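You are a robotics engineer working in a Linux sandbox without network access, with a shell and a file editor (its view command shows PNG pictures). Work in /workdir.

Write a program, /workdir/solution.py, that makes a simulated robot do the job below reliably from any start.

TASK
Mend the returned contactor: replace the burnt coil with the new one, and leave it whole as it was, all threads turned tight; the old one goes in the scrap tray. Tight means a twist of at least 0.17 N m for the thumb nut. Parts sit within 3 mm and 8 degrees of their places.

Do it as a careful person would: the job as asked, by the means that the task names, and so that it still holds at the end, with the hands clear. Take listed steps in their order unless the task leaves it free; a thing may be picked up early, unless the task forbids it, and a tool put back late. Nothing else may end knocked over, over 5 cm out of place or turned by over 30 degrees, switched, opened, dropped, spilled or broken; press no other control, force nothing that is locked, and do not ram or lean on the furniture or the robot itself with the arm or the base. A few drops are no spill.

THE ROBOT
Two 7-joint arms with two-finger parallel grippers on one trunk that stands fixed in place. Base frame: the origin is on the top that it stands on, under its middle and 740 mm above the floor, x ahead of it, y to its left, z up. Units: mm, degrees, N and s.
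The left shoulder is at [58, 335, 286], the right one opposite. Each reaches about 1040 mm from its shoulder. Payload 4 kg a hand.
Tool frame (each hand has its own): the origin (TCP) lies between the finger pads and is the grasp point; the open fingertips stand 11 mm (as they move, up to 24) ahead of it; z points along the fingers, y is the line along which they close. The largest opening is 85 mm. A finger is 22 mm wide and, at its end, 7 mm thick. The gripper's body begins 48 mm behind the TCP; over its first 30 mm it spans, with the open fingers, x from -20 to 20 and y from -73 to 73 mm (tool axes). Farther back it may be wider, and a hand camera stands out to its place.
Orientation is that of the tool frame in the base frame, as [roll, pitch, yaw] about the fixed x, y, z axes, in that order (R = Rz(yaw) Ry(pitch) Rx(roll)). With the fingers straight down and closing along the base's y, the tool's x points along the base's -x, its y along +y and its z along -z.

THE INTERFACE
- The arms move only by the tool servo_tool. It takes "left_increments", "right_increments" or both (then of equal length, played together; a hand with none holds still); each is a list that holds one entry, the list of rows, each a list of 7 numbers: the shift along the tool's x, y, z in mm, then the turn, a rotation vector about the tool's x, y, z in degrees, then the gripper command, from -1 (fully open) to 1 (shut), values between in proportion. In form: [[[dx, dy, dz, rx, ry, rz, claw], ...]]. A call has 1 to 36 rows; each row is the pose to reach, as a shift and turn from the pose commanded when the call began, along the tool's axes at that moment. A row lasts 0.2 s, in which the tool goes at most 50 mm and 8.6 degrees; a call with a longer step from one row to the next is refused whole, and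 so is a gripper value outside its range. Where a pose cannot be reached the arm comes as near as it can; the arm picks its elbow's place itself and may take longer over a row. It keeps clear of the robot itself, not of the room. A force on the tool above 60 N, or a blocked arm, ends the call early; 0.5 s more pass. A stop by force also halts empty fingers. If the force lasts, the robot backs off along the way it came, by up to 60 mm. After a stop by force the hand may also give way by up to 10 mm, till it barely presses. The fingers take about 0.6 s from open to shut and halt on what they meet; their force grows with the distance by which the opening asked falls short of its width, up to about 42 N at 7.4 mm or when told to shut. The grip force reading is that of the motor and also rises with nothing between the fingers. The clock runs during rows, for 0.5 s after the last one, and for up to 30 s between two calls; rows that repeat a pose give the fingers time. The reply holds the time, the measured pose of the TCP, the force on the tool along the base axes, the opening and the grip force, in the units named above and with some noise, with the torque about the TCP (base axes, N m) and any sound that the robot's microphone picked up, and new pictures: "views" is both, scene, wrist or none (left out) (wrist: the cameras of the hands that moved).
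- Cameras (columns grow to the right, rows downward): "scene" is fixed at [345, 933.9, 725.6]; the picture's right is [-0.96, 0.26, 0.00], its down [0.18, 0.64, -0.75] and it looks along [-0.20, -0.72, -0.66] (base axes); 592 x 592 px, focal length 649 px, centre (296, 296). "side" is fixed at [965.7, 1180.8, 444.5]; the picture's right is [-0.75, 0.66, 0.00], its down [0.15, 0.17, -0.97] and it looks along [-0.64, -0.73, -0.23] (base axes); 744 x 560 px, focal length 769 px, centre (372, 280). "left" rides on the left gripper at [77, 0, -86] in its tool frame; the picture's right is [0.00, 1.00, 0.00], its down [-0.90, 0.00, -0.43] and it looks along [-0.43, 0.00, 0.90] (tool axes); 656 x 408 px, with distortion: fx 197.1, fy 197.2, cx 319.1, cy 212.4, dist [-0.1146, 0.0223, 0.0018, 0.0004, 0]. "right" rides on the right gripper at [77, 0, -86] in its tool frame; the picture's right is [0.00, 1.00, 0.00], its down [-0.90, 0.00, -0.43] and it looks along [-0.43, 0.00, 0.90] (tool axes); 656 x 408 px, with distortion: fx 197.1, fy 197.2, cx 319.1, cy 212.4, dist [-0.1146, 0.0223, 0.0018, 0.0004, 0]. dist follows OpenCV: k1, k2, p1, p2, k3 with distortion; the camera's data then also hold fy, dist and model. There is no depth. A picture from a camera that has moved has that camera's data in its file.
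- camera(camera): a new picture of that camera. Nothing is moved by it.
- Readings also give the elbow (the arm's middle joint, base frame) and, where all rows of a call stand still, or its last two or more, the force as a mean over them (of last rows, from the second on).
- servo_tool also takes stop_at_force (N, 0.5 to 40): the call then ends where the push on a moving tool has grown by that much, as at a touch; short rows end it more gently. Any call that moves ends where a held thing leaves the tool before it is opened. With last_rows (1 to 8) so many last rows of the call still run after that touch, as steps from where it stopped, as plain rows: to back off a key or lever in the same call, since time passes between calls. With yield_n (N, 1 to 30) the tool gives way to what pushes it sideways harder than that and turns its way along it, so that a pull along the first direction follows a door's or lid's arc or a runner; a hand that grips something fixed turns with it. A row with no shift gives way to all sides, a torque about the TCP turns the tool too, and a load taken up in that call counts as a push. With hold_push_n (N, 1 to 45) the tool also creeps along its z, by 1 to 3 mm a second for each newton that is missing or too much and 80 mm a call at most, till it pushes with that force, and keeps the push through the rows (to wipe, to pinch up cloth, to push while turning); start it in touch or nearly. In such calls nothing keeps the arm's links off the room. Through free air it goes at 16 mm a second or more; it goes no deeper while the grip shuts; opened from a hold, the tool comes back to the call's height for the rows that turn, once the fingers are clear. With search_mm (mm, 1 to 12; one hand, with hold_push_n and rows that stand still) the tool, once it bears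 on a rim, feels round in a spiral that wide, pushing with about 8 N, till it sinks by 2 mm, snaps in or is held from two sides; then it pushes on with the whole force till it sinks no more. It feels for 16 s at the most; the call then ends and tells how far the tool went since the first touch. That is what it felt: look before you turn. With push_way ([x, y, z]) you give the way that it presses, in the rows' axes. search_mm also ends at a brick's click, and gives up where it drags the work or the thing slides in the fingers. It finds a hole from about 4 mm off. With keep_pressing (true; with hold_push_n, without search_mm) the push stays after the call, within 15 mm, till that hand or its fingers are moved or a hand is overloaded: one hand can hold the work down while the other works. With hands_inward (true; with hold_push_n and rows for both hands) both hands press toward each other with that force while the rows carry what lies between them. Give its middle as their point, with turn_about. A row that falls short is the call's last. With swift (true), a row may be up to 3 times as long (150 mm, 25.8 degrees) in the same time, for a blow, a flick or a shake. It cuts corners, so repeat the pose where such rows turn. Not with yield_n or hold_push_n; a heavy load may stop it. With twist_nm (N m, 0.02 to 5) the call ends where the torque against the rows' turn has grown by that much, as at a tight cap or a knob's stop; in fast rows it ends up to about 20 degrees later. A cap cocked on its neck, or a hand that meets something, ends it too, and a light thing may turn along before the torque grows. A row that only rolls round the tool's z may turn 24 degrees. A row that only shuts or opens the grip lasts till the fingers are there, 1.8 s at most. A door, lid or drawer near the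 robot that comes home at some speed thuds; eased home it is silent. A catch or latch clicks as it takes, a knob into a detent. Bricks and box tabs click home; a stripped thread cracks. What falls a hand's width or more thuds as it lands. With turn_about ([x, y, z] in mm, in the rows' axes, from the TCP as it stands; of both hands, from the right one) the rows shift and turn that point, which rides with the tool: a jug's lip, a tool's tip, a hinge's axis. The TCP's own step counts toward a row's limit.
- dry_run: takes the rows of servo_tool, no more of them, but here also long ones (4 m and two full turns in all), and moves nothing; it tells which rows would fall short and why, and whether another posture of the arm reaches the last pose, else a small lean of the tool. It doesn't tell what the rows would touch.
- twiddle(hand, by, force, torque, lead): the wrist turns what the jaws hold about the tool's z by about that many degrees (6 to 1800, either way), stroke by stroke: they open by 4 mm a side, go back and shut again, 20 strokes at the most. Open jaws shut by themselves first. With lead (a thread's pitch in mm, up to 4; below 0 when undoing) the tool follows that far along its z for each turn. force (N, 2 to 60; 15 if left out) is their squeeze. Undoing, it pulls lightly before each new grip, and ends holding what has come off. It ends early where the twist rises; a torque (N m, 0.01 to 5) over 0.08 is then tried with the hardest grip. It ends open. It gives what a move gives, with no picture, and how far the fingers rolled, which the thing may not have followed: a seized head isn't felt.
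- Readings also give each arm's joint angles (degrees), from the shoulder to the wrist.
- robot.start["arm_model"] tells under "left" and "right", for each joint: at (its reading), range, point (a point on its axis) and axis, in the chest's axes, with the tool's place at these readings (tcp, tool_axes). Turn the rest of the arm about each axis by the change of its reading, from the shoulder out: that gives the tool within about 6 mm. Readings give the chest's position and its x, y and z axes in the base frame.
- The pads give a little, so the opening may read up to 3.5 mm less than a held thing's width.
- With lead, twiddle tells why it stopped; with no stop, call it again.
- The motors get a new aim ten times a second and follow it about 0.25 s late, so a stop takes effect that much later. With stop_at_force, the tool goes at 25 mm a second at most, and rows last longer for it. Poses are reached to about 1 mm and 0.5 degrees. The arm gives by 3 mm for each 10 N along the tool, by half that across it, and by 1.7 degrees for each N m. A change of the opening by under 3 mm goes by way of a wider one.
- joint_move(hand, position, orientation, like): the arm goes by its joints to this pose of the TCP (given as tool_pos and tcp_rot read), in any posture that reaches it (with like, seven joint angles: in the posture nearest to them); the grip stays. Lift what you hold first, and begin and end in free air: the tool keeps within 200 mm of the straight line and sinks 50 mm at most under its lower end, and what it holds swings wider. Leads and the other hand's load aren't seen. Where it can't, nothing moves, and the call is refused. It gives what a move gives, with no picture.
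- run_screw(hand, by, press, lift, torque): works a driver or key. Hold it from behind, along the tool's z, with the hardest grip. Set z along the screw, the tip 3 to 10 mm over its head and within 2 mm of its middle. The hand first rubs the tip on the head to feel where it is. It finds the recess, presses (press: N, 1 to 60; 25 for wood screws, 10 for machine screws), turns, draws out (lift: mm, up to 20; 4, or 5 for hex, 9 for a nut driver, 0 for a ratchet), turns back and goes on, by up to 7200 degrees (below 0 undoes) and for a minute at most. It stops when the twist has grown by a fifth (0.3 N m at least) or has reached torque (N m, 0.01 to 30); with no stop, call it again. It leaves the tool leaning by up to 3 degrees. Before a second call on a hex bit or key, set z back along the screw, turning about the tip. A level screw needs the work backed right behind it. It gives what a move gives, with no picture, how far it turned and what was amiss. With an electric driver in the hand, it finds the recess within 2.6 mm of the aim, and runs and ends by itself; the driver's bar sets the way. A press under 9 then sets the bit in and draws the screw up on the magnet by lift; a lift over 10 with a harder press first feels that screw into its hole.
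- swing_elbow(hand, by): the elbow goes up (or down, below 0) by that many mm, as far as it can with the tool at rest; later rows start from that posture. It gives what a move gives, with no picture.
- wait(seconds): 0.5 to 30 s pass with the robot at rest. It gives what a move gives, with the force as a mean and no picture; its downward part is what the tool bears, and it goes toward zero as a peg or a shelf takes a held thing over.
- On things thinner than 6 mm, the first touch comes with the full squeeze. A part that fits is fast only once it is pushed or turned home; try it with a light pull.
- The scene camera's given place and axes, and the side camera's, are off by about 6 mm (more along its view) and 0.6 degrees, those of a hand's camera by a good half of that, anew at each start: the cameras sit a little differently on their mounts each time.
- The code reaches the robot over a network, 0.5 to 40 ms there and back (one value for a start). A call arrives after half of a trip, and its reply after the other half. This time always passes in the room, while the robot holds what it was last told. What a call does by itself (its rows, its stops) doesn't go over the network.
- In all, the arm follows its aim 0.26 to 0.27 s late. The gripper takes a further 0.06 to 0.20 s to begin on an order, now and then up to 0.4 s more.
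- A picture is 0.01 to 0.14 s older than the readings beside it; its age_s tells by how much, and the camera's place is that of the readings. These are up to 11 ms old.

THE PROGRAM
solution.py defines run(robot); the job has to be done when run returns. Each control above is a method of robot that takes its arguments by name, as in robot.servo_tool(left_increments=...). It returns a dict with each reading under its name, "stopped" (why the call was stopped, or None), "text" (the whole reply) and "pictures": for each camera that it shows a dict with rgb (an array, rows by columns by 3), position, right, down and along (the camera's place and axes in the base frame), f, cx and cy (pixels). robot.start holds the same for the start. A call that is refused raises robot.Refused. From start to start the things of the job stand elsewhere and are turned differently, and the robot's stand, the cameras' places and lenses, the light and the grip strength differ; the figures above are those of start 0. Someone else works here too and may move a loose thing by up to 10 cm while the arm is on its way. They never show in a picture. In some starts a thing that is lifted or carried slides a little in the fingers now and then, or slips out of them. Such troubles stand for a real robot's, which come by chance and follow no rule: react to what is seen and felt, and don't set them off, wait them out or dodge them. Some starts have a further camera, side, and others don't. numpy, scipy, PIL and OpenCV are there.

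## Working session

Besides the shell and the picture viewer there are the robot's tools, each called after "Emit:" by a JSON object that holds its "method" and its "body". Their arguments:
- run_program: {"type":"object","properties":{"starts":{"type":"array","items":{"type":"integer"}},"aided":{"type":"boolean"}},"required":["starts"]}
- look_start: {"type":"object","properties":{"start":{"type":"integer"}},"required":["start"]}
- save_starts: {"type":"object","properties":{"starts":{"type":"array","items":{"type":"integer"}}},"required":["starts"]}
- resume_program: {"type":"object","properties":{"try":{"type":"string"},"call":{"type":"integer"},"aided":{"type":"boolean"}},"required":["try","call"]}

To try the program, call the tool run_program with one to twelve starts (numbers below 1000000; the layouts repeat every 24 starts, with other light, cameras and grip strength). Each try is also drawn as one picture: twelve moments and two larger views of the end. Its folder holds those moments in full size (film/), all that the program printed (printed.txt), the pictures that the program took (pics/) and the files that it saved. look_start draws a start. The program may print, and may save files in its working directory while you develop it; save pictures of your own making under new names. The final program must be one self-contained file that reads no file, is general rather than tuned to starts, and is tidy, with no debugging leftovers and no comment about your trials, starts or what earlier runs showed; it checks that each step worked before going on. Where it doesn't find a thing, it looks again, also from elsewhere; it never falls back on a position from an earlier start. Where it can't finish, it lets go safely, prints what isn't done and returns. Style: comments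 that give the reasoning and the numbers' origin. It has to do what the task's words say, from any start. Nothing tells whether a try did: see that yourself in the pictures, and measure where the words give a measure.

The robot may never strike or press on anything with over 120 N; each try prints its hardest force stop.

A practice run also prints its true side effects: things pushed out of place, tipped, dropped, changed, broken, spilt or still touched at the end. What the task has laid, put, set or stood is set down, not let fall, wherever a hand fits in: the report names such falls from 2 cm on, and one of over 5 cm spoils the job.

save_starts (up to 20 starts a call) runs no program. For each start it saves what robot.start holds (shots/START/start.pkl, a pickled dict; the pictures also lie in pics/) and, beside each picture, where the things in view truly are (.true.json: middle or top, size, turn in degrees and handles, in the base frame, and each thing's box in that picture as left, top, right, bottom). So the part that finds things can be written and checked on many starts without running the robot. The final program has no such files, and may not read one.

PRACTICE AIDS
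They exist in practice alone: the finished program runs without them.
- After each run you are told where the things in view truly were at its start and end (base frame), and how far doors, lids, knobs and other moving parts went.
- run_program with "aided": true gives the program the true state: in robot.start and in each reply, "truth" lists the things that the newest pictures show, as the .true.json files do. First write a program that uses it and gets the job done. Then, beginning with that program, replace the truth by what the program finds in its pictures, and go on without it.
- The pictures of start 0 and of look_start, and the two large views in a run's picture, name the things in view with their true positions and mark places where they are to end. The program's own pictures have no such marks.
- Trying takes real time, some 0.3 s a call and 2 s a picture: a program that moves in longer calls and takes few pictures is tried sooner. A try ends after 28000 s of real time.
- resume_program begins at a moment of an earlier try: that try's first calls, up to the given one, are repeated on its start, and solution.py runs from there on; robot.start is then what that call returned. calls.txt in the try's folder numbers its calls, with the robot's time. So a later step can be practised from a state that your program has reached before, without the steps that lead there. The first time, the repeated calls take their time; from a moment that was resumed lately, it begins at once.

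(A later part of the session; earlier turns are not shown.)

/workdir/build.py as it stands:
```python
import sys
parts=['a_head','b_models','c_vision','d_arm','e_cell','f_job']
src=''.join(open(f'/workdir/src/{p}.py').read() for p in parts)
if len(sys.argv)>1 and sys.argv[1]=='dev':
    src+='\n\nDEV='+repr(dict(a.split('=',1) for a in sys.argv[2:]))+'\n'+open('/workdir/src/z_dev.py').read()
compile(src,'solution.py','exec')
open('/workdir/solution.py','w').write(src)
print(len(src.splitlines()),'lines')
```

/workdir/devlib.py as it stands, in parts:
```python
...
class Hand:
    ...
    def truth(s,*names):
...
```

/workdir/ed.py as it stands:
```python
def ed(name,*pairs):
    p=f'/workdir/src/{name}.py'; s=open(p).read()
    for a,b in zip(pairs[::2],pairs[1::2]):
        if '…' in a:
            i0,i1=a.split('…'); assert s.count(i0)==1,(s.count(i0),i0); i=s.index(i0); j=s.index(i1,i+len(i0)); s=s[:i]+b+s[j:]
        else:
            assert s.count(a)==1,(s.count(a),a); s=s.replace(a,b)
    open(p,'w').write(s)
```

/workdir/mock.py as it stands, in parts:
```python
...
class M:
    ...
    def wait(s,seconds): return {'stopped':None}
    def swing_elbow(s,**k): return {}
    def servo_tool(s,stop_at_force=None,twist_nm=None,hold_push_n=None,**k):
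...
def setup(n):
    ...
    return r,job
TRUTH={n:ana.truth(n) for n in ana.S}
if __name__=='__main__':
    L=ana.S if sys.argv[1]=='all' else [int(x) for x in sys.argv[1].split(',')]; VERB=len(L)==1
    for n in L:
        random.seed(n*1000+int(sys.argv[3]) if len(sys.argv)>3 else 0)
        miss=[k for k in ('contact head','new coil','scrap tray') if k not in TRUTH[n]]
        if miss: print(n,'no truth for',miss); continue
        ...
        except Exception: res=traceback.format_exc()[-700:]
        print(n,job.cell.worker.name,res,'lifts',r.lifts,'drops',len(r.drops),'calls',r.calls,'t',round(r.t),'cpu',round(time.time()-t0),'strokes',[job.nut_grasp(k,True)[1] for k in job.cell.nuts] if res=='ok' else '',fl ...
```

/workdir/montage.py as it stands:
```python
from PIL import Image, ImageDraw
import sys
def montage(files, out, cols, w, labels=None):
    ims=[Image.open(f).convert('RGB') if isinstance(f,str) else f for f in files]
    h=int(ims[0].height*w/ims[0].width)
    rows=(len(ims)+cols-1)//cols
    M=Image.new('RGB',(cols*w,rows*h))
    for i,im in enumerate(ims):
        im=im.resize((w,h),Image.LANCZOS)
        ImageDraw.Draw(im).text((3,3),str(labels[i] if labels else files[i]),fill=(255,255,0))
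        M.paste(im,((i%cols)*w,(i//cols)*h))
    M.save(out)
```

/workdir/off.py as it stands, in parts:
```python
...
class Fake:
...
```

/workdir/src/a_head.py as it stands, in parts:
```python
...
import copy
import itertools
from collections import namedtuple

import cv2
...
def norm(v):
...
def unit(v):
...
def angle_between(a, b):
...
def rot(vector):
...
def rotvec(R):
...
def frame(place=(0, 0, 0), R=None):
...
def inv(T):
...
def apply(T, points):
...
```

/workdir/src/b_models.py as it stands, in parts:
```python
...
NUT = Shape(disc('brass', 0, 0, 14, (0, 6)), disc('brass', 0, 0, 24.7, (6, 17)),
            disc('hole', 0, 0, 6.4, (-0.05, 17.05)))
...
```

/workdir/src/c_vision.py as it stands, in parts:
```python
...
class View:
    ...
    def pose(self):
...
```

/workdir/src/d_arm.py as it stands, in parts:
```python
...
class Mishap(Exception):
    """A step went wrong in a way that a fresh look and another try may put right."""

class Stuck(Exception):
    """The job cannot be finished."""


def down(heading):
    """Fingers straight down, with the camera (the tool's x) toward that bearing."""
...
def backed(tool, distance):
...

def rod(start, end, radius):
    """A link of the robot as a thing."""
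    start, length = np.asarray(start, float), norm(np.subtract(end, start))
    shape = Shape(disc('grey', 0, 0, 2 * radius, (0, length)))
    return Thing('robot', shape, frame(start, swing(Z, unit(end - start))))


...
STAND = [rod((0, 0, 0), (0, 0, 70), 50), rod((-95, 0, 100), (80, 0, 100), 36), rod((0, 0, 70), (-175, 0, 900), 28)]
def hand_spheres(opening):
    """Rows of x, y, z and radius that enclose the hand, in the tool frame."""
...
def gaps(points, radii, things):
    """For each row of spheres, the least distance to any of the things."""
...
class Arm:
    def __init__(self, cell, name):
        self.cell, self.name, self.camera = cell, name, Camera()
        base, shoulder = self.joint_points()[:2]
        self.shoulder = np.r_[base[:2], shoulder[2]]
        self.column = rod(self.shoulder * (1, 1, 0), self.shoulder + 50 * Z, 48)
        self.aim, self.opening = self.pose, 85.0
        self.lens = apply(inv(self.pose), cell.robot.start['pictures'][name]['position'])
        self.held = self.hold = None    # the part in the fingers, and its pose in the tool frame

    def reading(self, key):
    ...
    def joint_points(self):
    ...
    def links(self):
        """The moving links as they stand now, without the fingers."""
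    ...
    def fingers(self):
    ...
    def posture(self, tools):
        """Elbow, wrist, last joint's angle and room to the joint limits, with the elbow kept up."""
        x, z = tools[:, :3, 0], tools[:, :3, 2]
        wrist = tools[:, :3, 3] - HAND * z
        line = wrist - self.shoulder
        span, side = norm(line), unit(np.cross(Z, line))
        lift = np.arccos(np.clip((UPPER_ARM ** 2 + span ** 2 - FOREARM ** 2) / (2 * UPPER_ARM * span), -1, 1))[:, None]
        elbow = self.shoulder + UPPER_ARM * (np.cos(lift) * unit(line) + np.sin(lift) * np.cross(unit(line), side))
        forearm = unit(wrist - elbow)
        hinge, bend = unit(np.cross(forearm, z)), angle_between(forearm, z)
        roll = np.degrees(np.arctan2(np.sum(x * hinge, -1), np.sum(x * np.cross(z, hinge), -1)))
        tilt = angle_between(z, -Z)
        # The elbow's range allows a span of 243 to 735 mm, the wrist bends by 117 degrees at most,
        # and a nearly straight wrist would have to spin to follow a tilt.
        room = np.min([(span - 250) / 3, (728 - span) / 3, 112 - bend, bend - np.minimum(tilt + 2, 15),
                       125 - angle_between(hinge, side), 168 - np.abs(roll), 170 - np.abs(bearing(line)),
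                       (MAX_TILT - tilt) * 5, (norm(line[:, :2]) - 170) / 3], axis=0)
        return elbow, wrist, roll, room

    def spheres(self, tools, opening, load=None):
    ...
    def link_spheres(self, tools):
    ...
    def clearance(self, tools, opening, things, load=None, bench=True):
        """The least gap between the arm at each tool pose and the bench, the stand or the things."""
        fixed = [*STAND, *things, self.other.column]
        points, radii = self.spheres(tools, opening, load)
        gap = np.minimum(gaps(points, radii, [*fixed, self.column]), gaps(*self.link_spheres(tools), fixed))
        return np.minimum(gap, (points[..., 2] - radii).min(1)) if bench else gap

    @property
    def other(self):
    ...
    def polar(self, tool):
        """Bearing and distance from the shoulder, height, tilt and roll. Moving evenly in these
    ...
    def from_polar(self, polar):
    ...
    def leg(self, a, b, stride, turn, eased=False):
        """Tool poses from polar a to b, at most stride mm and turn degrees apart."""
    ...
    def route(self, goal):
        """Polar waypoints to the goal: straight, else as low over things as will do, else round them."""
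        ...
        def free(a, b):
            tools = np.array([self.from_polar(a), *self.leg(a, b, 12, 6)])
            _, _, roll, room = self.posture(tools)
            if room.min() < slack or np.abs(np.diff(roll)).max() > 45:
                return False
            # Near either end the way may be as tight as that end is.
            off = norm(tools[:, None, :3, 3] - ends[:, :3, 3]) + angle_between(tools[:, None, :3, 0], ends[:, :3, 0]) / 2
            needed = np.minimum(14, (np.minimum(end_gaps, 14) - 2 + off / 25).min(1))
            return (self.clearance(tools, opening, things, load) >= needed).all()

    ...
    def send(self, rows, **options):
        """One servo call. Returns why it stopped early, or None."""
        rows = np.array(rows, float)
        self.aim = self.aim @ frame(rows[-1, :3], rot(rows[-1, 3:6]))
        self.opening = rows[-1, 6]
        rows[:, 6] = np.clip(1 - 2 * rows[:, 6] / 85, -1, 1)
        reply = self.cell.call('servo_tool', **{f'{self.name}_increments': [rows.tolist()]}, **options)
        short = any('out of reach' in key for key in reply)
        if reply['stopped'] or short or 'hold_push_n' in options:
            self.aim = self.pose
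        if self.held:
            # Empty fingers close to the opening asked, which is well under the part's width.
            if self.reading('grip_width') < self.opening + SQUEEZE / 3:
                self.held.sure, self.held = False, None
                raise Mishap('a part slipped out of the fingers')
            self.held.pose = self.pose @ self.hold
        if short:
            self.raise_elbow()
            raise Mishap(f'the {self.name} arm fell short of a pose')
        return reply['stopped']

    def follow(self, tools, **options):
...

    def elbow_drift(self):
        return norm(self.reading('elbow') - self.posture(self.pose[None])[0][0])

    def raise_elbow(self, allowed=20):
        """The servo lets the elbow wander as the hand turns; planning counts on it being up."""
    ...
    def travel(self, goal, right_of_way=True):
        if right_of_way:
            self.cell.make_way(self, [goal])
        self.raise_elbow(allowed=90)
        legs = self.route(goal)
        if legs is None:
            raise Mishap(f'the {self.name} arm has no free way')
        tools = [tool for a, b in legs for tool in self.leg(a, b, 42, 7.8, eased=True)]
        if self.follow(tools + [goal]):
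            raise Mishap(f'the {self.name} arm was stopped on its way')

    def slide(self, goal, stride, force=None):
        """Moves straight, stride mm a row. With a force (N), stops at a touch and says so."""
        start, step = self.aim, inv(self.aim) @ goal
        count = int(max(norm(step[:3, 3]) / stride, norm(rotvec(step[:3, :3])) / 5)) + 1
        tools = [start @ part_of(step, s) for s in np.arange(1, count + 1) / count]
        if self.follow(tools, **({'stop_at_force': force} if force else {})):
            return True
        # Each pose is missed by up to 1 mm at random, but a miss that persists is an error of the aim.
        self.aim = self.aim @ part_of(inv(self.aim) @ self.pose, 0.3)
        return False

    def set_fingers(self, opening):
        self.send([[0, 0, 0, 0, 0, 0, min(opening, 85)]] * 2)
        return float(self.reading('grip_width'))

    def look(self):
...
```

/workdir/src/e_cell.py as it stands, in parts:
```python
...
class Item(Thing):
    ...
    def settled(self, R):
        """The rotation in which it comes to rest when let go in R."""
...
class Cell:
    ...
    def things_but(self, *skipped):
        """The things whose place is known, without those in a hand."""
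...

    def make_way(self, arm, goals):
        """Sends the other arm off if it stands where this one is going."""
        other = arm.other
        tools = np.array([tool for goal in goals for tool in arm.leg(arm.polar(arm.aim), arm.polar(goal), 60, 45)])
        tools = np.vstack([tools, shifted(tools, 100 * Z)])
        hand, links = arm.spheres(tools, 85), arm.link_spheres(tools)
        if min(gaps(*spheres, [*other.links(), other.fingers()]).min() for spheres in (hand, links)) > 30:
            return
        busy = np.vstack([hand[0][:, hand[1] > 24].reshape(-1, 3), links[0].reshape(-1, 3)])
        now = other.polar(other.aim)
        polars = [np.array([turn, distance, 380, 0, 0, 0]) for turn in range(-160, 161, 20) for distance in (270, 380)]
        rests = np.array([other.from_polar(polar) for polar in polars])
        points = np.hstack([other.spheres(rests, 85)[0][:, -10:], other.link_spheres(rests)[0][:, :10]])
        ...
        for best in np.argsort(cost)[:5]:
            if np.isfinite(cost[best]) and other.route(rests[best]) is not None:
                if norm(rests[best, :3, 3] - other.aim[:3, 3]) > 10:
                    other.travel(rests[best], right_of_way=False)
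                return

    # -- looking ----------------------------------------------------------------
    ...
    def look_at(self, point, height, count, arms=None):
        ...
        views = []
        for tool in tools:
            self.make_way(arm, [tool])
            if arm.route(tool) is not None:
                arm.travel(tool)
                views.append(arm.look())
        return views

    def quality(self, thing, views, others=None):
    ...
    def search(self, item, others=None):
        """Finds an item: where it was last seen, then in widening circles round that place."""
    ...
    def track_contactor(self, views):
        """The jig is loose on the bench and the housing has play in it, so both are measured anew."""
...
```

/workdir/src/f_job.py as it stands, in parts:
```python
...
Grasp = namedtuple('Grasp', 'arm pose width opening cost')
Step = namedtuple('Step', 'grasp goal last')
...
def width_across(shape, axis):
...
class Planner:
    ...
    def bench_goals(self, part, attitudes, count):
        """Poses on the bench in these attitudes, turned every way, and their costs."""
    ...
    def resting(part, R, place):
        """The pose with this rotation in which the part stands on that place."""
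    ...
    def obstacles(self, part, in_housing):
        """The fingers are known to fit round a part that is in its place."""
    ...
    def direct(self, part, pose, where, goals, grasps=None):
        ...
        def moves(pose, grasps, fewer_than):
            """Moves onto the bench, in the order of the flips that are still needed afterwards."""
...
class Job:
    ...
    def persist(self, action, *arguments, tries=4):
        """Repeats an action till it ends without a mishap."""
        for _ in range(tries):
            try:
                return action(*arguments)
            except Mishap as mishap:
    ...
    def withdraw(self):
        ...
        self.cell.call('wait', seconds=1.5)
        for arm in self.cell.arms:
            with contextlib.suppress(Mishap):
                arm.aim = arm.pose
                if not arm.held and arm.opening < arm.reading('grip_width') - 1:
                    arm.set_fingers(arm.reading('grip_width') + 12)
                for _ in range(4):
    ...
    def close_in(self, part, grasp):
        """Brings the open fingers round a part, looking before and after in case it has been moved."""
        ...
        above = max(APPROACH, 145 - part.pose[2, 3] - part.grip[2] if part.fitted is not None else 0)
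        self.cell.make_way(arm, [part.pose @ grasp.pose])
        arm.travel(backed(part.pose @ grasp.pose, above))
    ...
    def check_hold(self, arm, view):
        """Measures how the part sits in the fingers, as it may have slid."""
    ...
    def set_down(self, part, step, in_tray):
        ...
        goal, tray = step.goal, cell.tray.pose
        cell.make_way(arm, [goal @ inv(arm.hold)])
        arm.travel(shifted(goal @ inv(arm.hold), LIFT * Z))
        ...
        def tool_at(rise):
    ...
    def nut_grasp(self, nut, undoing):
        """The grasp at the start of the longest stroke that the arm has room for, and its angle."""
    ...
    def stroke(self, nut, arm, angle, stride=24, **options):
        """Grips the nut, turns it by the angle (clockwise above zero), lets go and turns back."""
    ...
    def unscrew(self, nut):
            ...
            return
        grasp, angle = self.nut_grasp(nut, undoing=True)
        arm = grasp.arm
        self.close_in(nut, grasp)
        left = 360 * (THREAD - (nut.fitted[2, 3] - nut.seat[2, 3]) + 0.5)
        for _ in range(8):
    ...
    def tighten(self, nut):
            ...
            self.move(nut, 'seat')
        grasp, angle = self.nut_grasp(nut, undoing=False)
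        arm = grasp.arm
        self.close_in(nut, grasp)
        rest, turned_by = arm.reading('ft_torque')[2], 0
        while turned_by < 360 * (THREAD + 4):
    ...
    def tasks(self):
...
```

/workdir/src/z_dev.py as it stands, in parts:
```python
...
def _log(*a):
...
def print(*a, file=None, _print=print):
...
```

```bash
cd /workdir && cat > src/x_dry.py <<'E'
def _probe(job):
    cell=job.cell; L,R=cell.arms; rob=cell.robot._r
    import json
    def dry(arm,tools):
        steps=[inv(arm.aim)@t for t in tools]
        rows=[[*s[:3,3],*rotvec(s[:3,:3]),-1] for s in steps]
        return rob.dry_run(**{arm.name+'_increments':[rows]})
    L.travel(L.from_polar([60,380,380,0,0,0]),right_of_way=False)
    _log('L joints',L.reading('joint angles'),L.reading('elbow'))
    out=[]
    col=np.array([60,330,0.])
    for z in (130,60,330):
        for heading in range(-150,181,30):
            # camera heading relative to the direction toward the column
            start=frame((60,60,max(z,130)),down(90+heading))
            if R.posture(start[None])[3][0]<0: continue
            try: R.travel(start)
            except Mishap as e: _log('mis',e); continue
            tools=[frame((60,130+4*k,z),down(90+heading)) for k in range(36)]
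            r=dry(R,tools)
            _log('z',z,'h',heading,{k:v for k,v in r.items() if k not in('pictures','truth') and not k.startswith(('left_','right_','chest'))})
Job.tasks=lambda self:[('probe',_probe,self)]
E
python3 build.py dev extra=x_dry.py
```

```text
2071 lines
```

Emit:
{"method": "run_program", "body": {"starts": [1]}}

```text
start 1: the program ran to its end; ended at 119 s after 76 calls; force stops 0; side effects: none; picture: runs/022_start1/film.png
truly, at the start (base frame, mm): new coil middle [480.0, 492.0, 17.0], turned -78.0 degrees; contact head middle [364.0, 378.0, 79.0], turned -135.0 degrees; thumb nut middle [388.0, 402.0, 110.0], turned -135.0 degrees; thumb nut middle [340.0, 354.0, 110.0], turned -135.0 degrees; burnt coil middle [363.0, 379.0, 42.0], turned -135.0 degrees; scrap tray top [130.0, 132.0, 4.0], turned -138.0 degrees; magnet housing middle [364.0, 378.0, 62.0], turned -135.0 degrees; repair jig middle [364.0, 378.0, 9.0], turned -135.0 degrees; spare coil kit board middle [558.0, 639.0, 4.0], turned -131.0 degrees; coil change leaflet middle [564.0, 235.0, 133.0], turned -141.0 degrees; scrap tray middle [130.0, 132.0, 15.0], turned -138.0 degrees; yellow box middle [138.0, -74.0, 8.0], turned -134.0 degrees
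truly, at the end (base frame, mm): new coil middle [480.0, 492.0, 17.0], turned -78.0 degrees; contact head middle [364.0, 378.0, 79.0], turned -135.0 degrees; thumb nut middle [388.0, 402.0, 110.0], turned -135.0 degrees; thumb nut middle [340.0, 354.0, 110.0], turned -135.0 degrees; burnt coil middle [363.0, 379.0, 42.0], turned -135.0 degrees; scrap tray top [130.0, 132.0, 4.0], turned -138.0 degrees; scrap tray middle [130.0, 132.0, 15.0], turned -138.0 degrees; yellow box middle [138.0, -74.0, 8.0], turned -134.0 degrees
The contactor is mended.
```

```bash
cd /workdir && grep -E ' z [0-9]+ h |L joints|mis ' runs/022_start1/log.txt | sed -E 's/ +/ /g' | head -3 | cut -c1-900;  grep -E ' z [0-9]+ h ' runs/022_start1/log.txt | sed -E 's/ +/ /g' | cut -c1-200 | head -40
```

```text
 5.5 0c L joints [-38. 9.1 27.6 84. -4.5 88.1 5.1] [113.3 375.1 700.5]
 15.4 0c z 130 h -150 {'stopped': None, 'text': 'right hand would fall short: row 24, 25, 26, 27, 28, 29, 30, 31, 32, 33, 34, 35, 36 (row 24: the arm would meet the other arm; short by 3.0 mm and 0.0 degrees; no clear posture reaches the last pose from here)', 'right hand would fall short': 'row 24, 25, 26, 27, 28, 29, 30, 31, 32, 33, 34, 35, 36 (row 24: the arm would meet the other arm; short by 3.0 mm and 0.0 degrees; no clear posture reaches the last pose from here)'}
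 17.6 0c z 130 h -120 {'stopped': None, 'text': "right hand would fall short: row 23, 24, 25, 26, 27, 28, 29, 30, 31, 32, 33, 34, 35, 36 (row 23: the arm would meet the robot's body; short by 6.0 mm and 0.0 degrees; no clear posture reaches the last pose from here)", 'right hand would fall short': "row 23, 24, 25, 26, 27, 28, 29, 30, 31, 32, 33, 34, 35, 36 (row 23: the arm would meet the robot's body; short by 6.0 mm and 0.0 degrees; no clear posture reaches the last pose from here)"}
 15.4 0c z 130 h -150 {'stopped': None, 'text': 'right hand would fall short: row 24, 25, 26, 27, 28, 29, 30, 31, 32, 33, 34, 35, 36 (row 24: the arm would meet the other arm; short by 3.0 mm and 0.0 
 17.6 0c z 130 h -120 {'stopped': None, 'text': "right hand would fall short: row 23, 24, 25, 26, 27, 28, 29, 30, 31, 32, 33, 34, 35, 36 (row 23: the arm would meet the robot's body; short by 6.0 mm a
 19.8 0c z 130 h -90 {'stopped': None, 'text': "right hand would fall short: row 21, 22, 23, 24, 25, 26, 27, 28, 29, 30, 31, 32, 33, 34, 35, 36 (row 21: the arm would meet the robot's body; short by 6
 22.0 1c z 130 h -60 {'stopped': None, 'text': 'right hand would fall short: row 20, 21, 22, 23, 24, 25, 26, 27, 28, 29, 30, 31, 32, 33, 34, 35, 36 (row 20: the arm would meet the other arm; short by 
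 24.1 1c z 130 h -30 {'stopped': None, 'text': 'right hand would fall short: row 16, 17, 18, 19, 20, 21, 22, 23, 24, 25, 26, 27, 28, 29, 30, 31, 32, 33, 34, 35, 36 (row 16: the arm would meet the othe
 26.3 1c z 130 h 0 {'stopped': None, 'text': 'right hand would fall short: row 13, 14, 15, 16, 17, 18, 19, 20, 21, 22, 23, 24, 25, 26, 27, 28, 29, 30, 31, 32, 33, 34, 35, 36 (row 13: the arm would mee
 28.5 1c z 130 h 30 {'stopped': None, 'text': 'right hand would fall short: row 16, 17, 18, 19, 20, 21, 22, 23, 24, 25, 26, 27, 28, 29, 30, 31, 32, 33, 34, 35, 36 (row 16: the arm would meet the other
 30.7 1c z 130 h 60 {'stopped': None, 'text': 'right hand would fall short: row 23, 24, 25, 26, 27, 28, 29, 30, 31, 32, 33, 34, 35, 36 (row 23: the arm would meet the other arm; short by 6.0 mm and 0.
 32.9 1c z 130 h 90 {'stopped': None, 'text': "right hand would fall short: row 21, 22, 23, 24, 25, 26, 27, 28, 29, 30, 31, 32, 33, 34, 35, 36 (row 21: the arm would meet the robot's body; short by 6.
 41.6 1c z 130 h 150 {'stopped': None, 'text': 'right hand would fall short: row 24, 25, 26, 27, 28, 29, 30, 31, 32, 33, 34, 35, 36 (row 24: the arm would meet the other arm; short by 7.0 mm and 0.0 d
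 55.1 1c z 60 h -150 {'stopped': None, 'text': "right hand would fall short: row 26, 27, 28, 29, 30, 31, 32, 33, 34, 35, 36 (row 26: the arm would meet the robot's body; short by 6.0 mm and 0.0 degree
 57.3 1c z 60 h -120 {'stopped': None, 'text': "right hand would fall short: row 23, 24, 25, 26, 27, 28, 29, 30, 31, 32, 33, 34, 35, 36 (row 23: the arm would meet the robot's body; short by 6.0 mm an
 59.5 1c z 60 h -90 {'stopped': None, 'text': "right hand would fall short: row 21, 22, 23, 24, 25, 26, 27, 28, 29, 30, 31, 32, 33, 34, 35, 36 (row 21: the arm would meet the robot's body; short by 6.
 61.6 1c z 60 h -60 {'stopped': None, 'text': 'right hand would fall short: row 22, 23, 24, 25, 26, 27, 28, 29, 30, 31, 32, 33, 34, 35, 36 (row 22: the arm would meet the other arm; short by 4.0 mm an
 63.8 1c z 60 h -30 {'stopped': None, 'text': 'right hand would fall short: row 17, 18, 19, 20, 21, 22, 23, 24, 25, 26, 27, 28, 29, 30, 31, 32, 33, 34, 35, 36 (row 17: the arm would meet the other arm
 66.0 1c z 60 h 0 {'stopped': None, 'text': "right hand would fall short: row 15, 16, 17, 18, 19, 20, 21, 22, 23, 24, 25, 26, 27, 28, 29, 30, 31, 32, 33, 34, 35, 36 (row 15: the arm would meet the rob
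 68.2 1c z 60 h 30 {'stopped': None, 'text': 'right hand would fall short: row 17, 18, 19, 20, 21, 22, 23, 24, 25, 26, 27, 28, 29, 30, 31, 32, 33, 34, 35, 36 (row 17: the arm would meet the other arm;
 71.5 1c z 60 h 60 {'stopped': None, 'text': 'right hand would fall short: row 23, 24, 25, 26, 27, 28, 29, 30, 31, 32, 33, 34, 35, 36 (row 23: the arm would meet the other arm; short by 5.0 mm and 0.0
 73.7 1c z 60 h 90 {'stopped': None, 'text': "right hand would fall short: row 21, 22, 23, 24, 25, 26, 27, 28, 29, 30, 31, 32, 33, 34, 35, 36 (row 21: the arm would meet the robot's body; short by 5.0
 83.0 1c z 60 h 150 {'stopped': None, 'text': "right hand would fall short: row 26, 27, 28, 29, 30, 31, 32, 33, 34, 35, 36 (row 26: the arm would meet the robot's body; short by 6.0 mm and 0.0 degrees
 94.9 1c z 330 h -150 {'stopped': None, 'text': 'right hand would fall short: row 30, 31, 32, 33, 34, 35, 36 (row 30: the arm would meet the other arm; short by 3.0 mm and 0.0 degrees; no clear postur
 97.0 1c z 330 h -120 {'stopped': None, 'text': 'right hand would fall short: row 25, 26, 27, 28, 29, 30, 31, 32, 33, 34, 35, 36 (row 25: the arm would meet the other arm; short by 4.0 mm and 0.0 degr
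 99.2 1c z 330 h -90 {'stopped': None, 'text': 'right hand would fall short: row 24, 25, 26, 27, 28, 29, 30, 31, 32, 33, 34, 35, 36 (row 24: the arm would meet the other arm; short by 3.0 mm and 0.0 d
 101.4 1c z 330 h -60 {'stopped': None, 'text': 'right hand would fall short: row 27, 28, 29, 30, 31, 32, 33, 34, 35, 36 (row 27: the arm would meet the other arm; short by 4.0 mm and 0.0 degrees; no 
 103.6 1c z 330 h -30 {'stopped': None, 'text': 'right hand would fall short: row 26, 27, 28, 29, 30, 31, 32, 33, 34, 35, 36 (row 26: the arm would meet the other arm; short by 7.0 mm and 0.0 degrees;
 105.8 1c z 330 h 0 {'stopped': None, 'text': 'right hand would fall short: row 25, 26, 27, 28, 29, 30, 31, 32, 33, 34, 35, 36 (row 25: the arm would meet the other arm; short by 6.0 mm and 0.0 degree
 107.9 1c z 330 h 30 {'stopped': None, 'text': 'right hand would fall short: row 26, 27, 28, 29, 30, 31, 32, 33, 34, 35, 36 (row 26: the arm would meet the other arm; short by 6.0 mm and 0.0 degrees; 
 110.1 1c z 330 h 60 {'stopped': None, 'text': 'right hand would fall short: row 25, 26, 27, 28, 29, 30, 31, 32, 33, 34, 35, 36 (row 25: the arm would meet the other arm; short by 4.0 mm and 0.0 degre
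 112.3 1c z 330 h 90 {'stopped': None, 'text': 'right hand would fall short: row 24, 25, 26, 27, 28, 29, 30, 31, 32, 33, 34, 35, 36 (row 24: the arm would meet the other arm; short by 3.0 mm and 0.0 d
 114.5 1c z 330 h 120 {'stopped': None, 'text': 'right hand would fall short: row 27, 28, 29, 30, 31, 32, 33, 34, 35, 36 (row 27: the arm would meet the other arm; short by 4.0 mm and 0.0 degrees; no 
 116.6 1c z 330 h 150 {'stopped': None, 'text': 'right hand would fall short: row 34, 35, 36 (row 34: the arm would meet the other arm; short by 4.0 mm and 0.0 degrees; no clear posture reaches the la
```

```bash
cd /workdir && cat > t11.py <<'E'
from off import *
import re
c=Cell(Fake(ana.start(1))); L,R=c.arms
print(L.shoulder, L.column.pose[:3,3], np.array(L.joint_points()).round())
for l in open('runs/022_start1/log.txt'):
    m=re.search(r' z (\d+) h (-?\d+) .*?\(row (\d+): ([^;]*); short by ([\d.]+)',l)
    if not m: continue
    z,h,row,why,sh=int(m[1]),int(m[2]),int(m[3]),m[4],float(m[5])
    y=130+4*(row-1)-2
    T=frame((60,y,z),down(90+h))[None]
    p,r=R.spheres(T,85); d=norm(p[0,:,:2]-L.shoulder[:2])-r
    print(z,h,'dist',round(L.shoulder[1]-y),'gap model',gaps(p,r,[L.column]).round(), 'to axis',d.min().round(),hand_spheres(85)[d.argmin()].round(),why[-9:])
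E
python3 t11.py
```

```text
[ 60.3 330.  285.8] [ 60.3 330.    0. ] [[ 60. 330. 158.]
 [ 60. 335. 286.]
 [120. 344. 487.]
 [184. 341. 688.]
 [353. 460. 666.]
 [438. 523. 656.]
 [438. 523. 489.]]
130 -150 dist 110 gap model [2.] to axis 50.0 [-45.   0. -96.  25.] other arm
130 -120 dist 114 gap model [4.] to axis 52.0 [  0. -56. -55.  19.] ot's body
130 -90 dist 122 gap model [-1.] to axis 47.0 [  0. -56. -55.  19.] ot's body
130 -60 dist 126 gap model [11.] to axis 59.0 [  65.  -25. -152.   25.] other arm
130 -30 dist 142 gap model [1.] to axis 49.0 [  65.  -25. -152.   25.] other arm
130 0 dist 154 gap model [-2.] to axis 46.0 [  83.    0. -100.   25.] other arm
130 30 dist 142 gap model [1.] to axis 49.0 [  65.   25. -152.   25.] other arm
130 60 dist 114 gap model [1.] to axis 49.0 [  65.   25. -152.   25.] other arm
130 90 dist 122 gap model [-1.] to axis 47.0 [  0.  56. -55.  19.] ot's body
130 150 dist 110 gap model [1.] to axis 49.0 [-45.   0. -96.  25.] other arm
60 -150 dist 102 gap model [-6.] to axis 42.0 [-45.   0. -96.  25.] ot's body
60 -120 dist 114 gap model [4.] to axis 52.0 [  0. -56. -55.  19.] ot's body
60 -90 dist 122 gap model [-1.] to axis 47.0 [  0. -56. -55.  19.] ot's body
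60 -60 dist 118 gap model [4.] to axis 52.0 [  65.  -25. -152.   25.] other arm
60 -30 dist 138 gap model [-3.] to axis 45.0 [  65.  -25. -152.   25.] other arm
60 0 dist 146 gap model [-10.] to axis 38.0 [  83.    0. -100.   25.] ot's body
60 30 dist 138 gap model [-3.] to axis 45.0 [  65.   25. -152.   25.] other arm
60 60 dist 114 gap model [1.] to axis 49.0 [  65.   25. -152.   25.] other arm
60 90 dist 122 gap model [-1.] to axis 47.0 [  0.  56. -55.  19.] ot's body
60 150 dist 102 gap model [-6.] to axis 42.0 [-45.   0. -96.  25.] ot's body
330 -150 dist 86 gap model [15.] to axis 27.0 [-45.   0. -96.  25.] other arm
330 -120 dist 106 gap model [8.] to axis 45.0 [  0. -56. -55.  19.] other arm
330 -90 dist 110 gap model [4.] to axis 35.0 [  0. -56. -55.  19.] other arm
330 -60 dist 98 gap model [1.] to axis 37.0 [  65.  -25. -152.   25.] other arm
330 -30 dist 102 gap model [26.] to axis 10.0 [  65.  -25. -152.   25.] other arm
330 0 dist 106 gap model [47.] to axis -2.0 [  83.    0. -100.   25.] other arm
330 30 dist 102 gap model [26.] to axis 10.0 [  65.   25. -152.   25.] other arm
330 60 dist 106 gap model [8.] to axis 43.0 [  65.   25. -152.   25.] other arm
330 90 dist 110 gap model [4.] to axis 35.0 [  0.  56. -55.  19.] other arm
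330 120 dist 98 gap model [1.] to axis 38.0 [  0.  56. -55.  19.] other arm
330 150 dist 70 gap model [3.] to axis 13.0 [-45.   0. -96.  25.] other arm
```

```bash
cd /workdir && python3 - <<'E'
from ed import ed
ed('a_head','import itertools\n','import itertools\nimport re\n')
ed('d_arm',
"""        self.aim, self.opening = self.pose, 85.0
""","""        self.tower = rod(self.shoulder * (1, 1, 0), self.shoulder + 430 * Z, 48)    # with the upper arm over it
        self.aim, self.opening = self.pose, 85.0
        self.barred = []    # tool poses that the servo fell short of
""",
"(span - 250) / 3","(span - 246) / 3",
"""        fixed = [*STAND, *things, self.other.column]
""","""        fixed = [*STAND, *things, self.other.tower]
""",
"""        return np.minimum(gap, (points[..., 2] - radii).min(1)) if bench else gap
""","""        for barred in self.barred:
            gap = np.minimum(gap, apart(tools, barred) - 12)
        return np.minimum(gap, (points[..., 2] - radii).min(1)) if bench else gap
""",
"""def rod(start""",'''def apart(tools, tool):
    """How far poses are from one another: a degree of turn moves the hand camera by about a millimetre."""
    return norm(tools[..., :3, 3] - tool[..., :3, 3]) + angle_between(tools[..., :3, 0], tool[..., :3, 0])


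def rod(start''',
"""            off = norm(tools[:, None, :3, 3] - ends[:, :3, 3]) + angle_between(tools[:, None, :3, 0], ends[:, :3, 0]) / 2
            needed = np.minimum(14, (np.minimum(end_gaps, 14) - 2 + off / 25).min(1))
""","""            needed = np.minimum(14, (np.minimum(end_gaps, 14) - 2 + apart(tools[:, None], ends) / 30).min(1))
""",
"""        if short:
            self.raise_elbow()
""","""        if short:
            self.barred.append(self.pose)
            self.raise_elbow()
""",
"""    def elbow_drift(self):""",'''    def room_to_roll(self, angle):
        """How much of this turn about the tool's z the servo would carry out, less a margin."""
        turns = np.linspace(0, angle + np.copysign(8, angle), 37)
        rows = [[0, 0, 0, 0, 0, turn, 1 - 2 * self.opening / 85] for turn in turns[1:]]
        reply = self.cell.robot.dry_run(**{f'{self.name}_increments': [rows]})
        short = re.search(r'fall short: row (\\d+)', reply['text'])
        return turns[int(short[1]) - 1 if short else -1] - np.copysign(8, angle)

    def elbow_drift(self):''',
"""        if self.follow(tools + [goal]):
""","""        self.other.barred.clear()
        if self.follow(tools + [goal]):
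""")
ed('e_cell',
"""            self.make_way(arm, [tool])
            if arm.route(tool) is not None:
                arm.travel(tool)
                views.append(arm.look())
        return views
""","""            if arm.try_travel(tool):
                views.append(arm.look())
        return views
""",
"""                    if arm.route(tool) is not None:
                        arm.travel(tool, right_of_way=False)
""","""                    if arm.try_travel(tool, right_of_way=False):
""",
"""            if np.isfinite(cost[best]) and other.route(rests[best]) is not None:
                if norm(rests[best, :3, 3] - other.aim[:3, 3]) > 10:
                    other.travel(rests[best], right_of_way=False)
                return
""","""            if np.isfinite(cost[best]) and other.try_travel(rests[best], right_of_way=False):
                return
""")
ed('d_arm',
'''class Stuck(''','''class NoWay(Mishap):
    """The arm cannot get to a pose."""


class Stuck(''',
"raise Mishap(f'the {self.name} arm fell short of a pose')","raise NoWay(f'the {self.name} arm fell short of a pose')",
"raise Mishap(f'the {self.name} arm has no free way')","raise NoWay(f'the {self.name} arm has no free way')",
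"""        if right_of_way:
            self.cell.make_way(self, [goal])
""","""        if apart(self.aim, goal) < 3:
            return
        if right_of_way:
            self.cell.make_way(self, goal)
""",
"""    def slide(self""",'''    def try_travel(self, goal, right_of_way=True):
        """For poses that can be done without. Says whether the arm got there."""
        try:
            self.travel(goal, right_of_way)
        except NoWay:
            return False
        return True

    def slide(self''',
"""        self.raise_elbow(allowed=90)
        legs = self.route(goal)
        if legs is None:
""","""        self.raise_elbow(allowed=90)
        legs = self.route(goal)
        if legs is None:
            self.barred.append(goal)
""")
ed('e_cell',"def make_way(self, arm, goals):","def make_way(self, arm, goal):",
"np.array([tool for goal in goals for tool in arm.leg(arm.polar(arm.aim), arm.polar(goal), 60, 45)])","np.array(arm.leg(arm.polar(arm.aim), arm.polar(goal), 60, 45))",
"""    def distinct(self, attitudes):…def make_coil""",'''    def alike(self, R, other):
        """Whether two attitudes differ only by a turn that the part's symmetry hides."""
        return any(angle_between(rot(turn * Z) @ R[2], other[2]) < 16 for turn in range(0, 360, self.symmetry))

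    def distinct(self, attitudes):
        kept = []
        for R in attitudes:
            if not any(self.alike(R, other) for other in kept):
                kept.append(R)
        return kept


''')
ed('f_job',
"def flips_needed(R):…class Planner","",
"""    def plan(self, part, where, held=None):…# ----------------------------------------------------------------""",
'''    def moves(self, part, pose, grasps, attitude):
        """Moves that leave the part on the bench in that attitude, with its pose once it has settled."""
        faces = [R for R in part.faces if part.alike(R, attitude)]
        # Let go 10 degrees short of a quarter turn, the part tips the rest of the way itself.
        short = [R @ rot(-10 * unit(np.cross(R[2], pose[2, :3]))) for R in faces
                 if 70 < angle_between(R[2], pose[2, :3]) < 125]
        reached = []
        for grasp, goal in self.steps(part, grasps, *self.bench_goals(part, faces + short, 16)):
            rest = self.resting(part, part.settled(goal[:3, :3]), apply(goal, part.shape.centre) * (1, 1, 0))
            if all(apart(rest, other) > 45 for other in reached):
                reached.append(rest)
                yield Step(grasp, goal, False), rest

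    def plan(self, part, where, held=None):
        """The next move: to the goal if one grasp will do, else the first of the fewest that lead there."""
        cell, goals = self.cell, self.goals(part, where)
        step = self.direct(part, part.pose, where, goals, [held] if held else None)
        if step:
            return Step(*step, True)

        def first_of(count, pose, grasps):
            # Only an upright part can be fitted, so that is what the last move but one has to yield.
            attitudes = part.attitudes[1:] if count > 1 else part.attitudes[:1 if where == 'seat' else None]
            for attitude in attitudes:
                for step, rest in itertools.islice(self.moves(part, pose, grasps, attitude), (30, 4, 2)[count - 1]):
                    if count > 1:
                        if first_of(count - 1, rest, self.grasps(part, rest, False, cell.arms)):
                            return step
                    elif where == 'aside' or self.direct(part, rest, where, goals):
                        return step
            return None

        fitting = part.fitted is not None
        grasps = [held] if held else self.grasps(part, part.pose, fitting, [cell.worker] if fitting else cell.arms)
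        for count in (1, 2, 3):
            step = first_of(count, part.pose, grasps)
            if step:
                return step
        raise Mishap(f'the {part.name} lies where the fingers cannot take it')


''',
"self.cell.make_way(arm, [part.pose @ grasp.pose])","self.cell.make_way(arm, part.pose @ grasp.pose)",
"cell.make_way(arm, [goal @ inv(arm.hold)])","cell.make_way(arm, goal @ inv(arm.hold))",
"""        cell.make_way(arm, [tool_at(0)])…        self.check_hold(arm, views[-1])
        cell.track_contactor(views)
        arm.slide(tool_at(clear), 5)""","""        cell.make_way(arm, tool_at(0))
        # From straight above, the held part hides much of the housing.
        views = [arm.look()] if arm.try_travel(tool_at(clear + 5) @ frame(-50 * X)) else []
        arm.travel(tool_at(clear))
        views.append(arm.look())
""",
"""    def nut_grasp(self…    def stroke(""",'''    def nut_grasp(self, nut):
        """The grasp in the middle of the longest stroke that the arm has room for, and that stroke."""
        arm, width = self.cell.worker, width_across(NUT, Y)
        grasps = np.array([frame(nut.grip, down(heading)) for heading in range(0, 360, 6)])
        tools = nut.pose @ grasps
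        _, _, roll, room = arm.posture(tools)
        gap = arm.clearance(tools, width + 10, self.planner.obstacles(nut, True))
        free = (room > 0) & (np.abs(roll) < 155) & (gap > 2)
        run = max((list(run) for ok, run in itertools.groupby(np.argsort(roll), free.__getitem__) if ok),
                  key=len, default=[])
        if len(run) < 6:
            raise Mishap('there is no room to turn a thumb nut')
        while len(run) > 37:    # 216 degrees, there and back, fit into one call
            run.pop(0 if abs(roll[run[0]]) > abs(roll[run[-1]]) else -1)
        return Grasp(arm, grasps[run[len(run) // 2]], width, width + 14, 0), 12.0 * ((len(run) - 1) // 2)

    def start_turning(self, nut, way):
        """Puts the open fingers round the nut, rolled back for a stroke. Returns the grasp and the stroke."""
        grasp, angle = self.nut_grasp(nut)
        self.close_in(nut, grasp)
        back, ahead = (grasp.arm.room_to_roll(side * way * angle / 2) for side in (-1, 1))
        if way * (ahead - back) < 30:
            raise Mishap('there is no room to turn a thumb nut')
        grasp.arm.roll(back)
        return grasp._replace(pose=grasp.pose @ frame(R=rot(back * Z))), abs(ahead - back)

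''',
"""        grasp, angle = self.nut_grasp(nut, undoing=True)
        arm = grasp.arm
        self.close_in(nut, grasp)
""","""        grasp, angle = self.start_turning(nut, -1)
        arm = grasp.arm
""",
"""        grasp, angle = self.nut_grasp(nut, undoing=False)
        arm = grasp.arm
        self.close_in(nut, grasp)
""","""        grasp, angle = self.start_turning(nut, 1)
        arm = grasp.arm
""",
"""        for _ in range(tries):
            try:
                return action""","""        for arm in self.cell.arms:
            arm.barred.clear()
        for _ in range(tries):
            try:
                return action""")
ed('d_arm',"""    def set_fingers(""","""    def roll(self, angle):
        self.send([[0, 0, 0, 0, 0, turn, self.opening] for turn in np.linspace(0, angle, int(abs(angle) / 20) + 2)[1:]])

    def set_fingers(""")
E
python3 - <<'E'
s=open('/workdir/mock.py').read()
s=s.replace("TRUTH={n:ana.truth(n) for n in ana.S}","""TRUTH={n:ana.truth(n) for n in ana.S}
FILL={'scrap tray':{2:(51,156,65),3:(125,140,-124),5:(134,86,97),8:(94,-188,-97),11:(94,170,-141),18:(40,490,96),17:(80,150,-120),20:(70,140,-150),10:(110,-150,-70),13:(80,-170,-100),16:(120,-160,-90),21:(90,-140,-110),22:(100,-180,-60)},
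'coil change leaflet':{0:(-119,270,89),2:(-225,-208,105),5:(-193,-302,102),18:(-261,281,86),14:(-130,230,90)},
'spare coil kit board':{3:(558,629,-171),5:(81,-517,125),8:(88,453,-90),11:(434,621,-147),18:(57,-141,116)}}
for k,d in FILL.items():
    for n,(x,y,a) in d.items(): TRUTH[n].setdefault(k,dict(centre=[x,y,15 if 'tray' in k else 4],yaw=a))""")
s=s.replace("job.nut_grasp(k,True)[1]","job.nut_grasp(k)[1]").replace("    def swing_elbow","    def dry_run(s,**k): return {'text':''}\n    def swing_elbow")
open('/workdir/mock.py','w').write(s)
E
(python3 mock.py 0,2,4,6,8,10,12,14,16,18,20,22 > /tmp/m1.txt 2>&1 &  python3 mock.py 1,3,5,7,9,11,13,17,19,21,23 > /tmp/m2.txt 2>&1; wait); cat /tmp/m1.txt /tmp/m2.txt | cut -c1-200
```

```text
0 right ok lifts 12 drops 0 calls 262 t 648 cpu 4 strokes [120.0, 216.0]
Trying again: the head lies where the fingers cannot take it.
Trying again: the head lies where the fingers cannot take it.
Trying again: the head lies where the fingers cannot take it.
Trying again: the head lies where the fingers cannot take it.
Trying again: the head lies where the fingers cannot take it.
2 left STUCK lift off the head: the head lies where the fingers cannot take it LAST [] lifts 2 drops 0 calls 80 t 212 cpu 1 strokes 
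4 right ok lifts 11 drops 0 calls 235 t 577 cpu 2 strokes [216.0, 168.0]
6 left ok lifts 10 drops 0 calls 208 t 541 cpu 1 strokes [216.0, 216.0]
8 right ok lifts 11 drops 0 calls 235 t 582 cpu 3 strokes [216.0, 168.0]
10 right ok lifts 11 drops 0 calls 238 t 580 cpu 2 strokes [216.0, 168.0]
12 left ok lifts 11 drops 0 calls 223 t 569 cpu 2 strokes [216.0, 216.0]
Trying again: the right arm has no free way.
Trying again: the right arm has no free way.
Trying again: the right arm has no free way.
Trying again: the right arm has no free way.
Trying again: the right arm has no free way.
14 right STUCK fit the new coil: the right arm has no free way LAST [] lifts 6 drops 0 calls 128 t 322 cpu 7 strokes 
Trying again: the right arm has no free way.
16 right ok lifts 12 drops 0 calls 245 t 599 cpu 3 strokes [216.0, 168.0]
Trying again: the right arm has no free way.
Trying again: the right arm has no free way.
Trying again: the right arm has no free way.
Trying again: the right arm has no free way.
Trying again: the right arm has no free way.
18 right STUCK lift out the armature: the right arm has no free way LAST [] lifts 4 drops 0 calls 89 t 243 cpu 7 strokes 
20 left ok lifts 10 drops 0 calls 206 t 531 cpu 2 strokes [216.0, 216.0]
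Trying again: the left arm has no free way.
Trying again: the right arm has no free way.
Trying again: the right arm has no free way.
Trying again: the right arm has no free way.
Trying again: the right arm has no free way.
Trying again: the right arm has no free way.
22 right STUCK fit the new coil: the right arm has no free way LAST [] lifts 7 drops 0 calls 138 t 357 cpu 11 strokes 
1 left ok lifts 10 drops 0 calls 208 t 538 cpu 2 strokes [216.0, 216.0]
3 left ok lifts 10 drops 0 calls 210 t 542 cpu 1 strokes [216.0, 216.0]
Trying again: the head lies where the fingers cannot take it.
Trying again: the head lies where the fingers cannot take it.
Trying again: the head lies where the fingers cannot take it.
Trying again: the head lies where the fingers cannot take it.
Trying again: the head lies where the fingers cannot take it.
5 left STUCK lift off the head: the head lies where the fingers cannot take it LAST [] lifts 2 drops 0 calls 79 t 207 cpu 1 strokes 
7 left ok lifts 11 drops 0 calls 221 t 565 cpu 2 strokes [216.0, 216.0]
9 left ok lifts 10 drops 0 calls 212 t 553 cpu 1 strokes [216.0, 216.0]
11 left ok lifts 10 drops 0 calls 209 t 544 cpu 5 strokes [216.0, 216.0]
Trying again: the right arm has no free way.
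13 right ok lifts 12 drops 0 calls 239 t 594 cpu 3 strokes [216.0, 168.0]
17 left ok lifts 10 drops 0 calls 209 t 546 cpu 2 strokes [216.0, 216.0]
19 left ok lifts 10 drops 0 calls 208 t 538 cpu 1 strokes [216.0, 216.0]
21 right ok lifts 11 drops 0 calls 233 t 584 cpu 2 strokes [216.0, 168.0]
23 left ok lifts 10 drops 0 calls 209 t 535 cpu 1 strokes [216.0, 216.0]
```

```bash
cd /workdir && cat > t12.py <<'E'
from mock import *
r,job=setup(2); c=job.cell; L=c.worker
for p in (c.head,c.armature,c.burnt_coil):
  for h in (0,180):
    T=(p.pose@frame(p.grip,down(h)))[None]
    print(p.name,h,[L.posture(t)[2:] for t in (T,backed(T,60))], [L.clearance(t,78,job.planner.obstacles(p,True),bench=False) for t in (T,backed(T,20),backed(T,60))])
    pts,rad=L.spheres(T,78); print([ (gaps(pts,rad,[s]).round(),gaps(*L.link_spheres(T),[s]).round()) for s in (*STAND,c.arms[1].tower)])
E
python3 t12.py; python3 mock.py 14 | cut -c1-170 | head -12;  python3 mock.py 22 | cut -c1-170 | head -12
```

```text
head 0 [(array([180.]), array([-12.])), (array([180.]), array([-12.]))] [array([37.1]), array([37.1]), array([37.1])]
[(array([104.]), array([200.])), (array([54.]), array([200.])), (array([60.]), array([74.])), (array([37.]), array([57.]))]
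head 180 [(array([-0.]), array([46.5])), (array([-0.]), array([54.7]))] [array([-0.9]), array([-0.9]), array([-0.9])]
[(array([115.]), array([200.])), (array([82.]), array([200.])), (array([91.]), array([74.])), (array([-1.]), array([57.]))]
armature 0 [(array([180.]), array([-12.])), (array([180.]), array([-12.]))] [array([37.1]), array([37.1]), array([37.1])]
[(array([102.]), array([200.])), (array([52.]), array([200.])), (array([60.]), array([74.])), (array([37.]), array([57.]))]
armature 180 [(array([-0.]), array([46.1])), (array([-0.]), array([54.8]))] [array([-0.9]), array([-0.9]), array([-0.9])]
[(array([114.]), array([200.])), (array([81.]), array([200.])), (array([91.]), array([74.])), (array([-1.]), array([57.]))]
burnt coil 0 [(array([179.8]), array([-11.8])), (array([179.8]), array([-11.8]))] [array([35.2]), array([37.1]), array([37.1])]
[(array([73.]), array([200.])), (array([35.]), array([200.])), (array([56.]), array([72.])), (array([37.]), array([57.]))]
burnt coil 180 [(array([-0.2]), array([41.9])), (array([-0.2]), array([50.2]))] [array([-0.9]), array([-0.9]), array([-0.9])]
[(array([92.]), array([200.])), (array([71.]), array([200.])), (array([88.]), array([72.])), (array([-1.]), array([57.]))]
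   take thumb nut right [110.  209.  116.7] up [0. 0. 1.] lean 0.0
   take thumb nut right [110.  141.  116.7] up [0. 0. 1.] lean 0.0
   take head right [110.  175.   79.1] up [0. 0. 1.] lean 0.0
   take armature right [110.  175.   70.1] up [0. 0. 1.] lean 0.0
   take burnt coil right [111.5 175.   40.5] up [0. 0. 1.] lean 0.0
   take burnt coil right [170.  315.   15.6] up [-0.  0.  1.] lean 30.0
Trying again: the right arm has no free way.
Trying again: the right arm has no free way.
Trying again: the right arm has no free way.
Trying again: the right arm has no free way.
Trying again: the right arm has no free way.
14 right STUCK fit the new coil: the right arm has no free way LAST [] lifts 6 drops 0 calls 128 t 322 cpu 8 strokes 
   take thumb nut right [140.  141.  116.7] up [0. 0. 1.] lean 0.0
   take thumb nut right [140.  209.  116.7] up [0. 0. 1.] lean 0.0
   take head right [140.  175.   79.1] up [0. 0. 1.] lean 0.0
   take armature right [140.  175.   70.1] up [0. 0. 1.] lean 0.0
   take burnt coil right [138.5 175.   40.5] up [0. 0. 1.] lean 0.0
   take burnt coil left [220.  355.   15.6] up [ 0. -0.  1.] lean 30.0
Trying again: the left arm has no free way.
   take new coil left [248. 491.  17.] up [0. 0. 1.] lean 30.0
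Trying again: the right arm has no free way.
Trying again: the right arm has no free way.
Trying again: the right arm has no free way.
Trying again: the right arm has no free way.
```

```bash
cd /workdir && python3 - <<'E'
from ed import ed
ed('f_job',"""            options += [(frame(part.grip, down(heading)), width_across(shape, Y), 0.0)
                        for heading in range(0, 360, min(part.symmetry, 180))]
""","""            # A slight lean, which still clears the studs, keeps the camera off a column beside the work.
            options += [(frame(part.grip, down(heading) @ rot(lean * Y)), width_across(shape, Y), 4.0 * lean)
                        for heading in range(0, 360, min(part.symmetry, 180)) for lean in (0, 7)]
""")
E
cat > t12.py <<'E'
from mock import *
_route=Arm.route
def route(s,goal):
    r=_route(s,goal)
    if r is None:
        o=s.other; things=[*s.cell.things_but(s.held),*o.links(),o.fingers()]
        print('NOROUTE',s.name,'from',s.aim[:3,3],s.polar(s.aim),'to',goal[:3,3],s.polar(goal),'other',o.aim[:3,3],o.polar(o.aim),'gaps',s.clearance(np.array([s.aim,goal]),s.opening,things),s.posture(np.array([s.aim,goal]))[3])
    return r
Arm.route=route
for n in map(int,sys.argv[1].split(',')):
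    r,job=setup(n); r.chance=0; print('==',n)
    try:
        for t in job.tasks()[1:]: job.persist(*t[1:],tries=2)
    except Stuck as e: print(t[0],e)
E
python3 t12.py 2,14,18,22,16; python3 -c "
import ana;print(ana.start(2)['arm_model']['left']['range'])"
```

```text
== 2
NOROUTE left from [ 180. -295.   91.] [-79.1 636.3  91.   -1.3  -6.9 -10.9] to [  60.  -125.4  166.9] [-90.  455.3 166.9  -0.   -7.   -0. ] other [ 313.7 -237.8  380. ] [ 20. 270. 380.   0.  -0.   0.] gaps [18.3 30.8] [39.4 35.4]
== 14
NOROUTE right from [198.3 445.5  98.7] [ 79.9 787.7  98.7  -0.1 -16.6  38.7] to [  16.5 -111.2   85.8] [101.2 223.   85.8 -26.9  13.3  63.8] other [266.8 503.6 380. ] [ 40. 270. 380.   0.  -0.  -0.] gaps [17.6  9.2] [ 6.8 28. ]
Trying again: the right arm has no free way.
NOROUTE right from [192.1 411.7 213.7] [ 79.9 753.4 213.7  -0.1 -16.6  38.7] to [  33.4 -115.8   93. ] [ 97.1 215.9  93.  -13.9   5.6  67.9] other [351.1 574.3 380. ] [ 40. 380. 380.   0.  -0.   0.] gaps [-12.1  17.1] [ 8.8 10.7]
Trying again: the right arm has no free way.
fit the new coil the right arm has no free way
== 18
NOROUTE right from [ 10. 175. 170.] [ 95.6 507.5 170.    0.   -0.   -5.6] to [-110.  -85.   95.] [124.7 298.2  95.    0.   -0.   85.3] other [351.2 574.2 380. ] [ 40. 380. 380.   0.  -0.  -0.] gaps [14.7 15.4] [51.7 25. ]
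Trying again: the right arm has no free way.
NOROUTE right from [ 10. 175. 170.] [ 95.6 507.5 170.    0.   -0.   -5.6] to [ -90. -105.   95.] [123.7 270.4  95.    0.   -0.   -3.7] other [351.2 574.2 380. ] [ 40. 380. 380.   0.  -0.  -0.] gaps [14.7 18.9] [51.7 16.4]
Trying again: the right arm has no free way.
lift out the armature the right arm has no free way
== 22
== 16
NOROUTE right from [222.  401.6  84. ] [ 77.5 749.1  84.   11.4  -9.7  49.5] to [ 21.5 174.1  82.6] [ 94.4 505.4  82.6  12.4  -8.5  55.6] other [266.9 503.8 380. ] [ 40. 270. 380.   0.  -0.   0.] gaps [40.8 33.7] [ 7.2 21.6]
Trying again: the right arm has no free way.
[[-175.0, 175.0], [-126.0, 126.0], [-175.0, 175.0], [2.0, 145.0], [-175.0, 175.0], [-117.0, 117.0], [-175.0, 175.0]]
```

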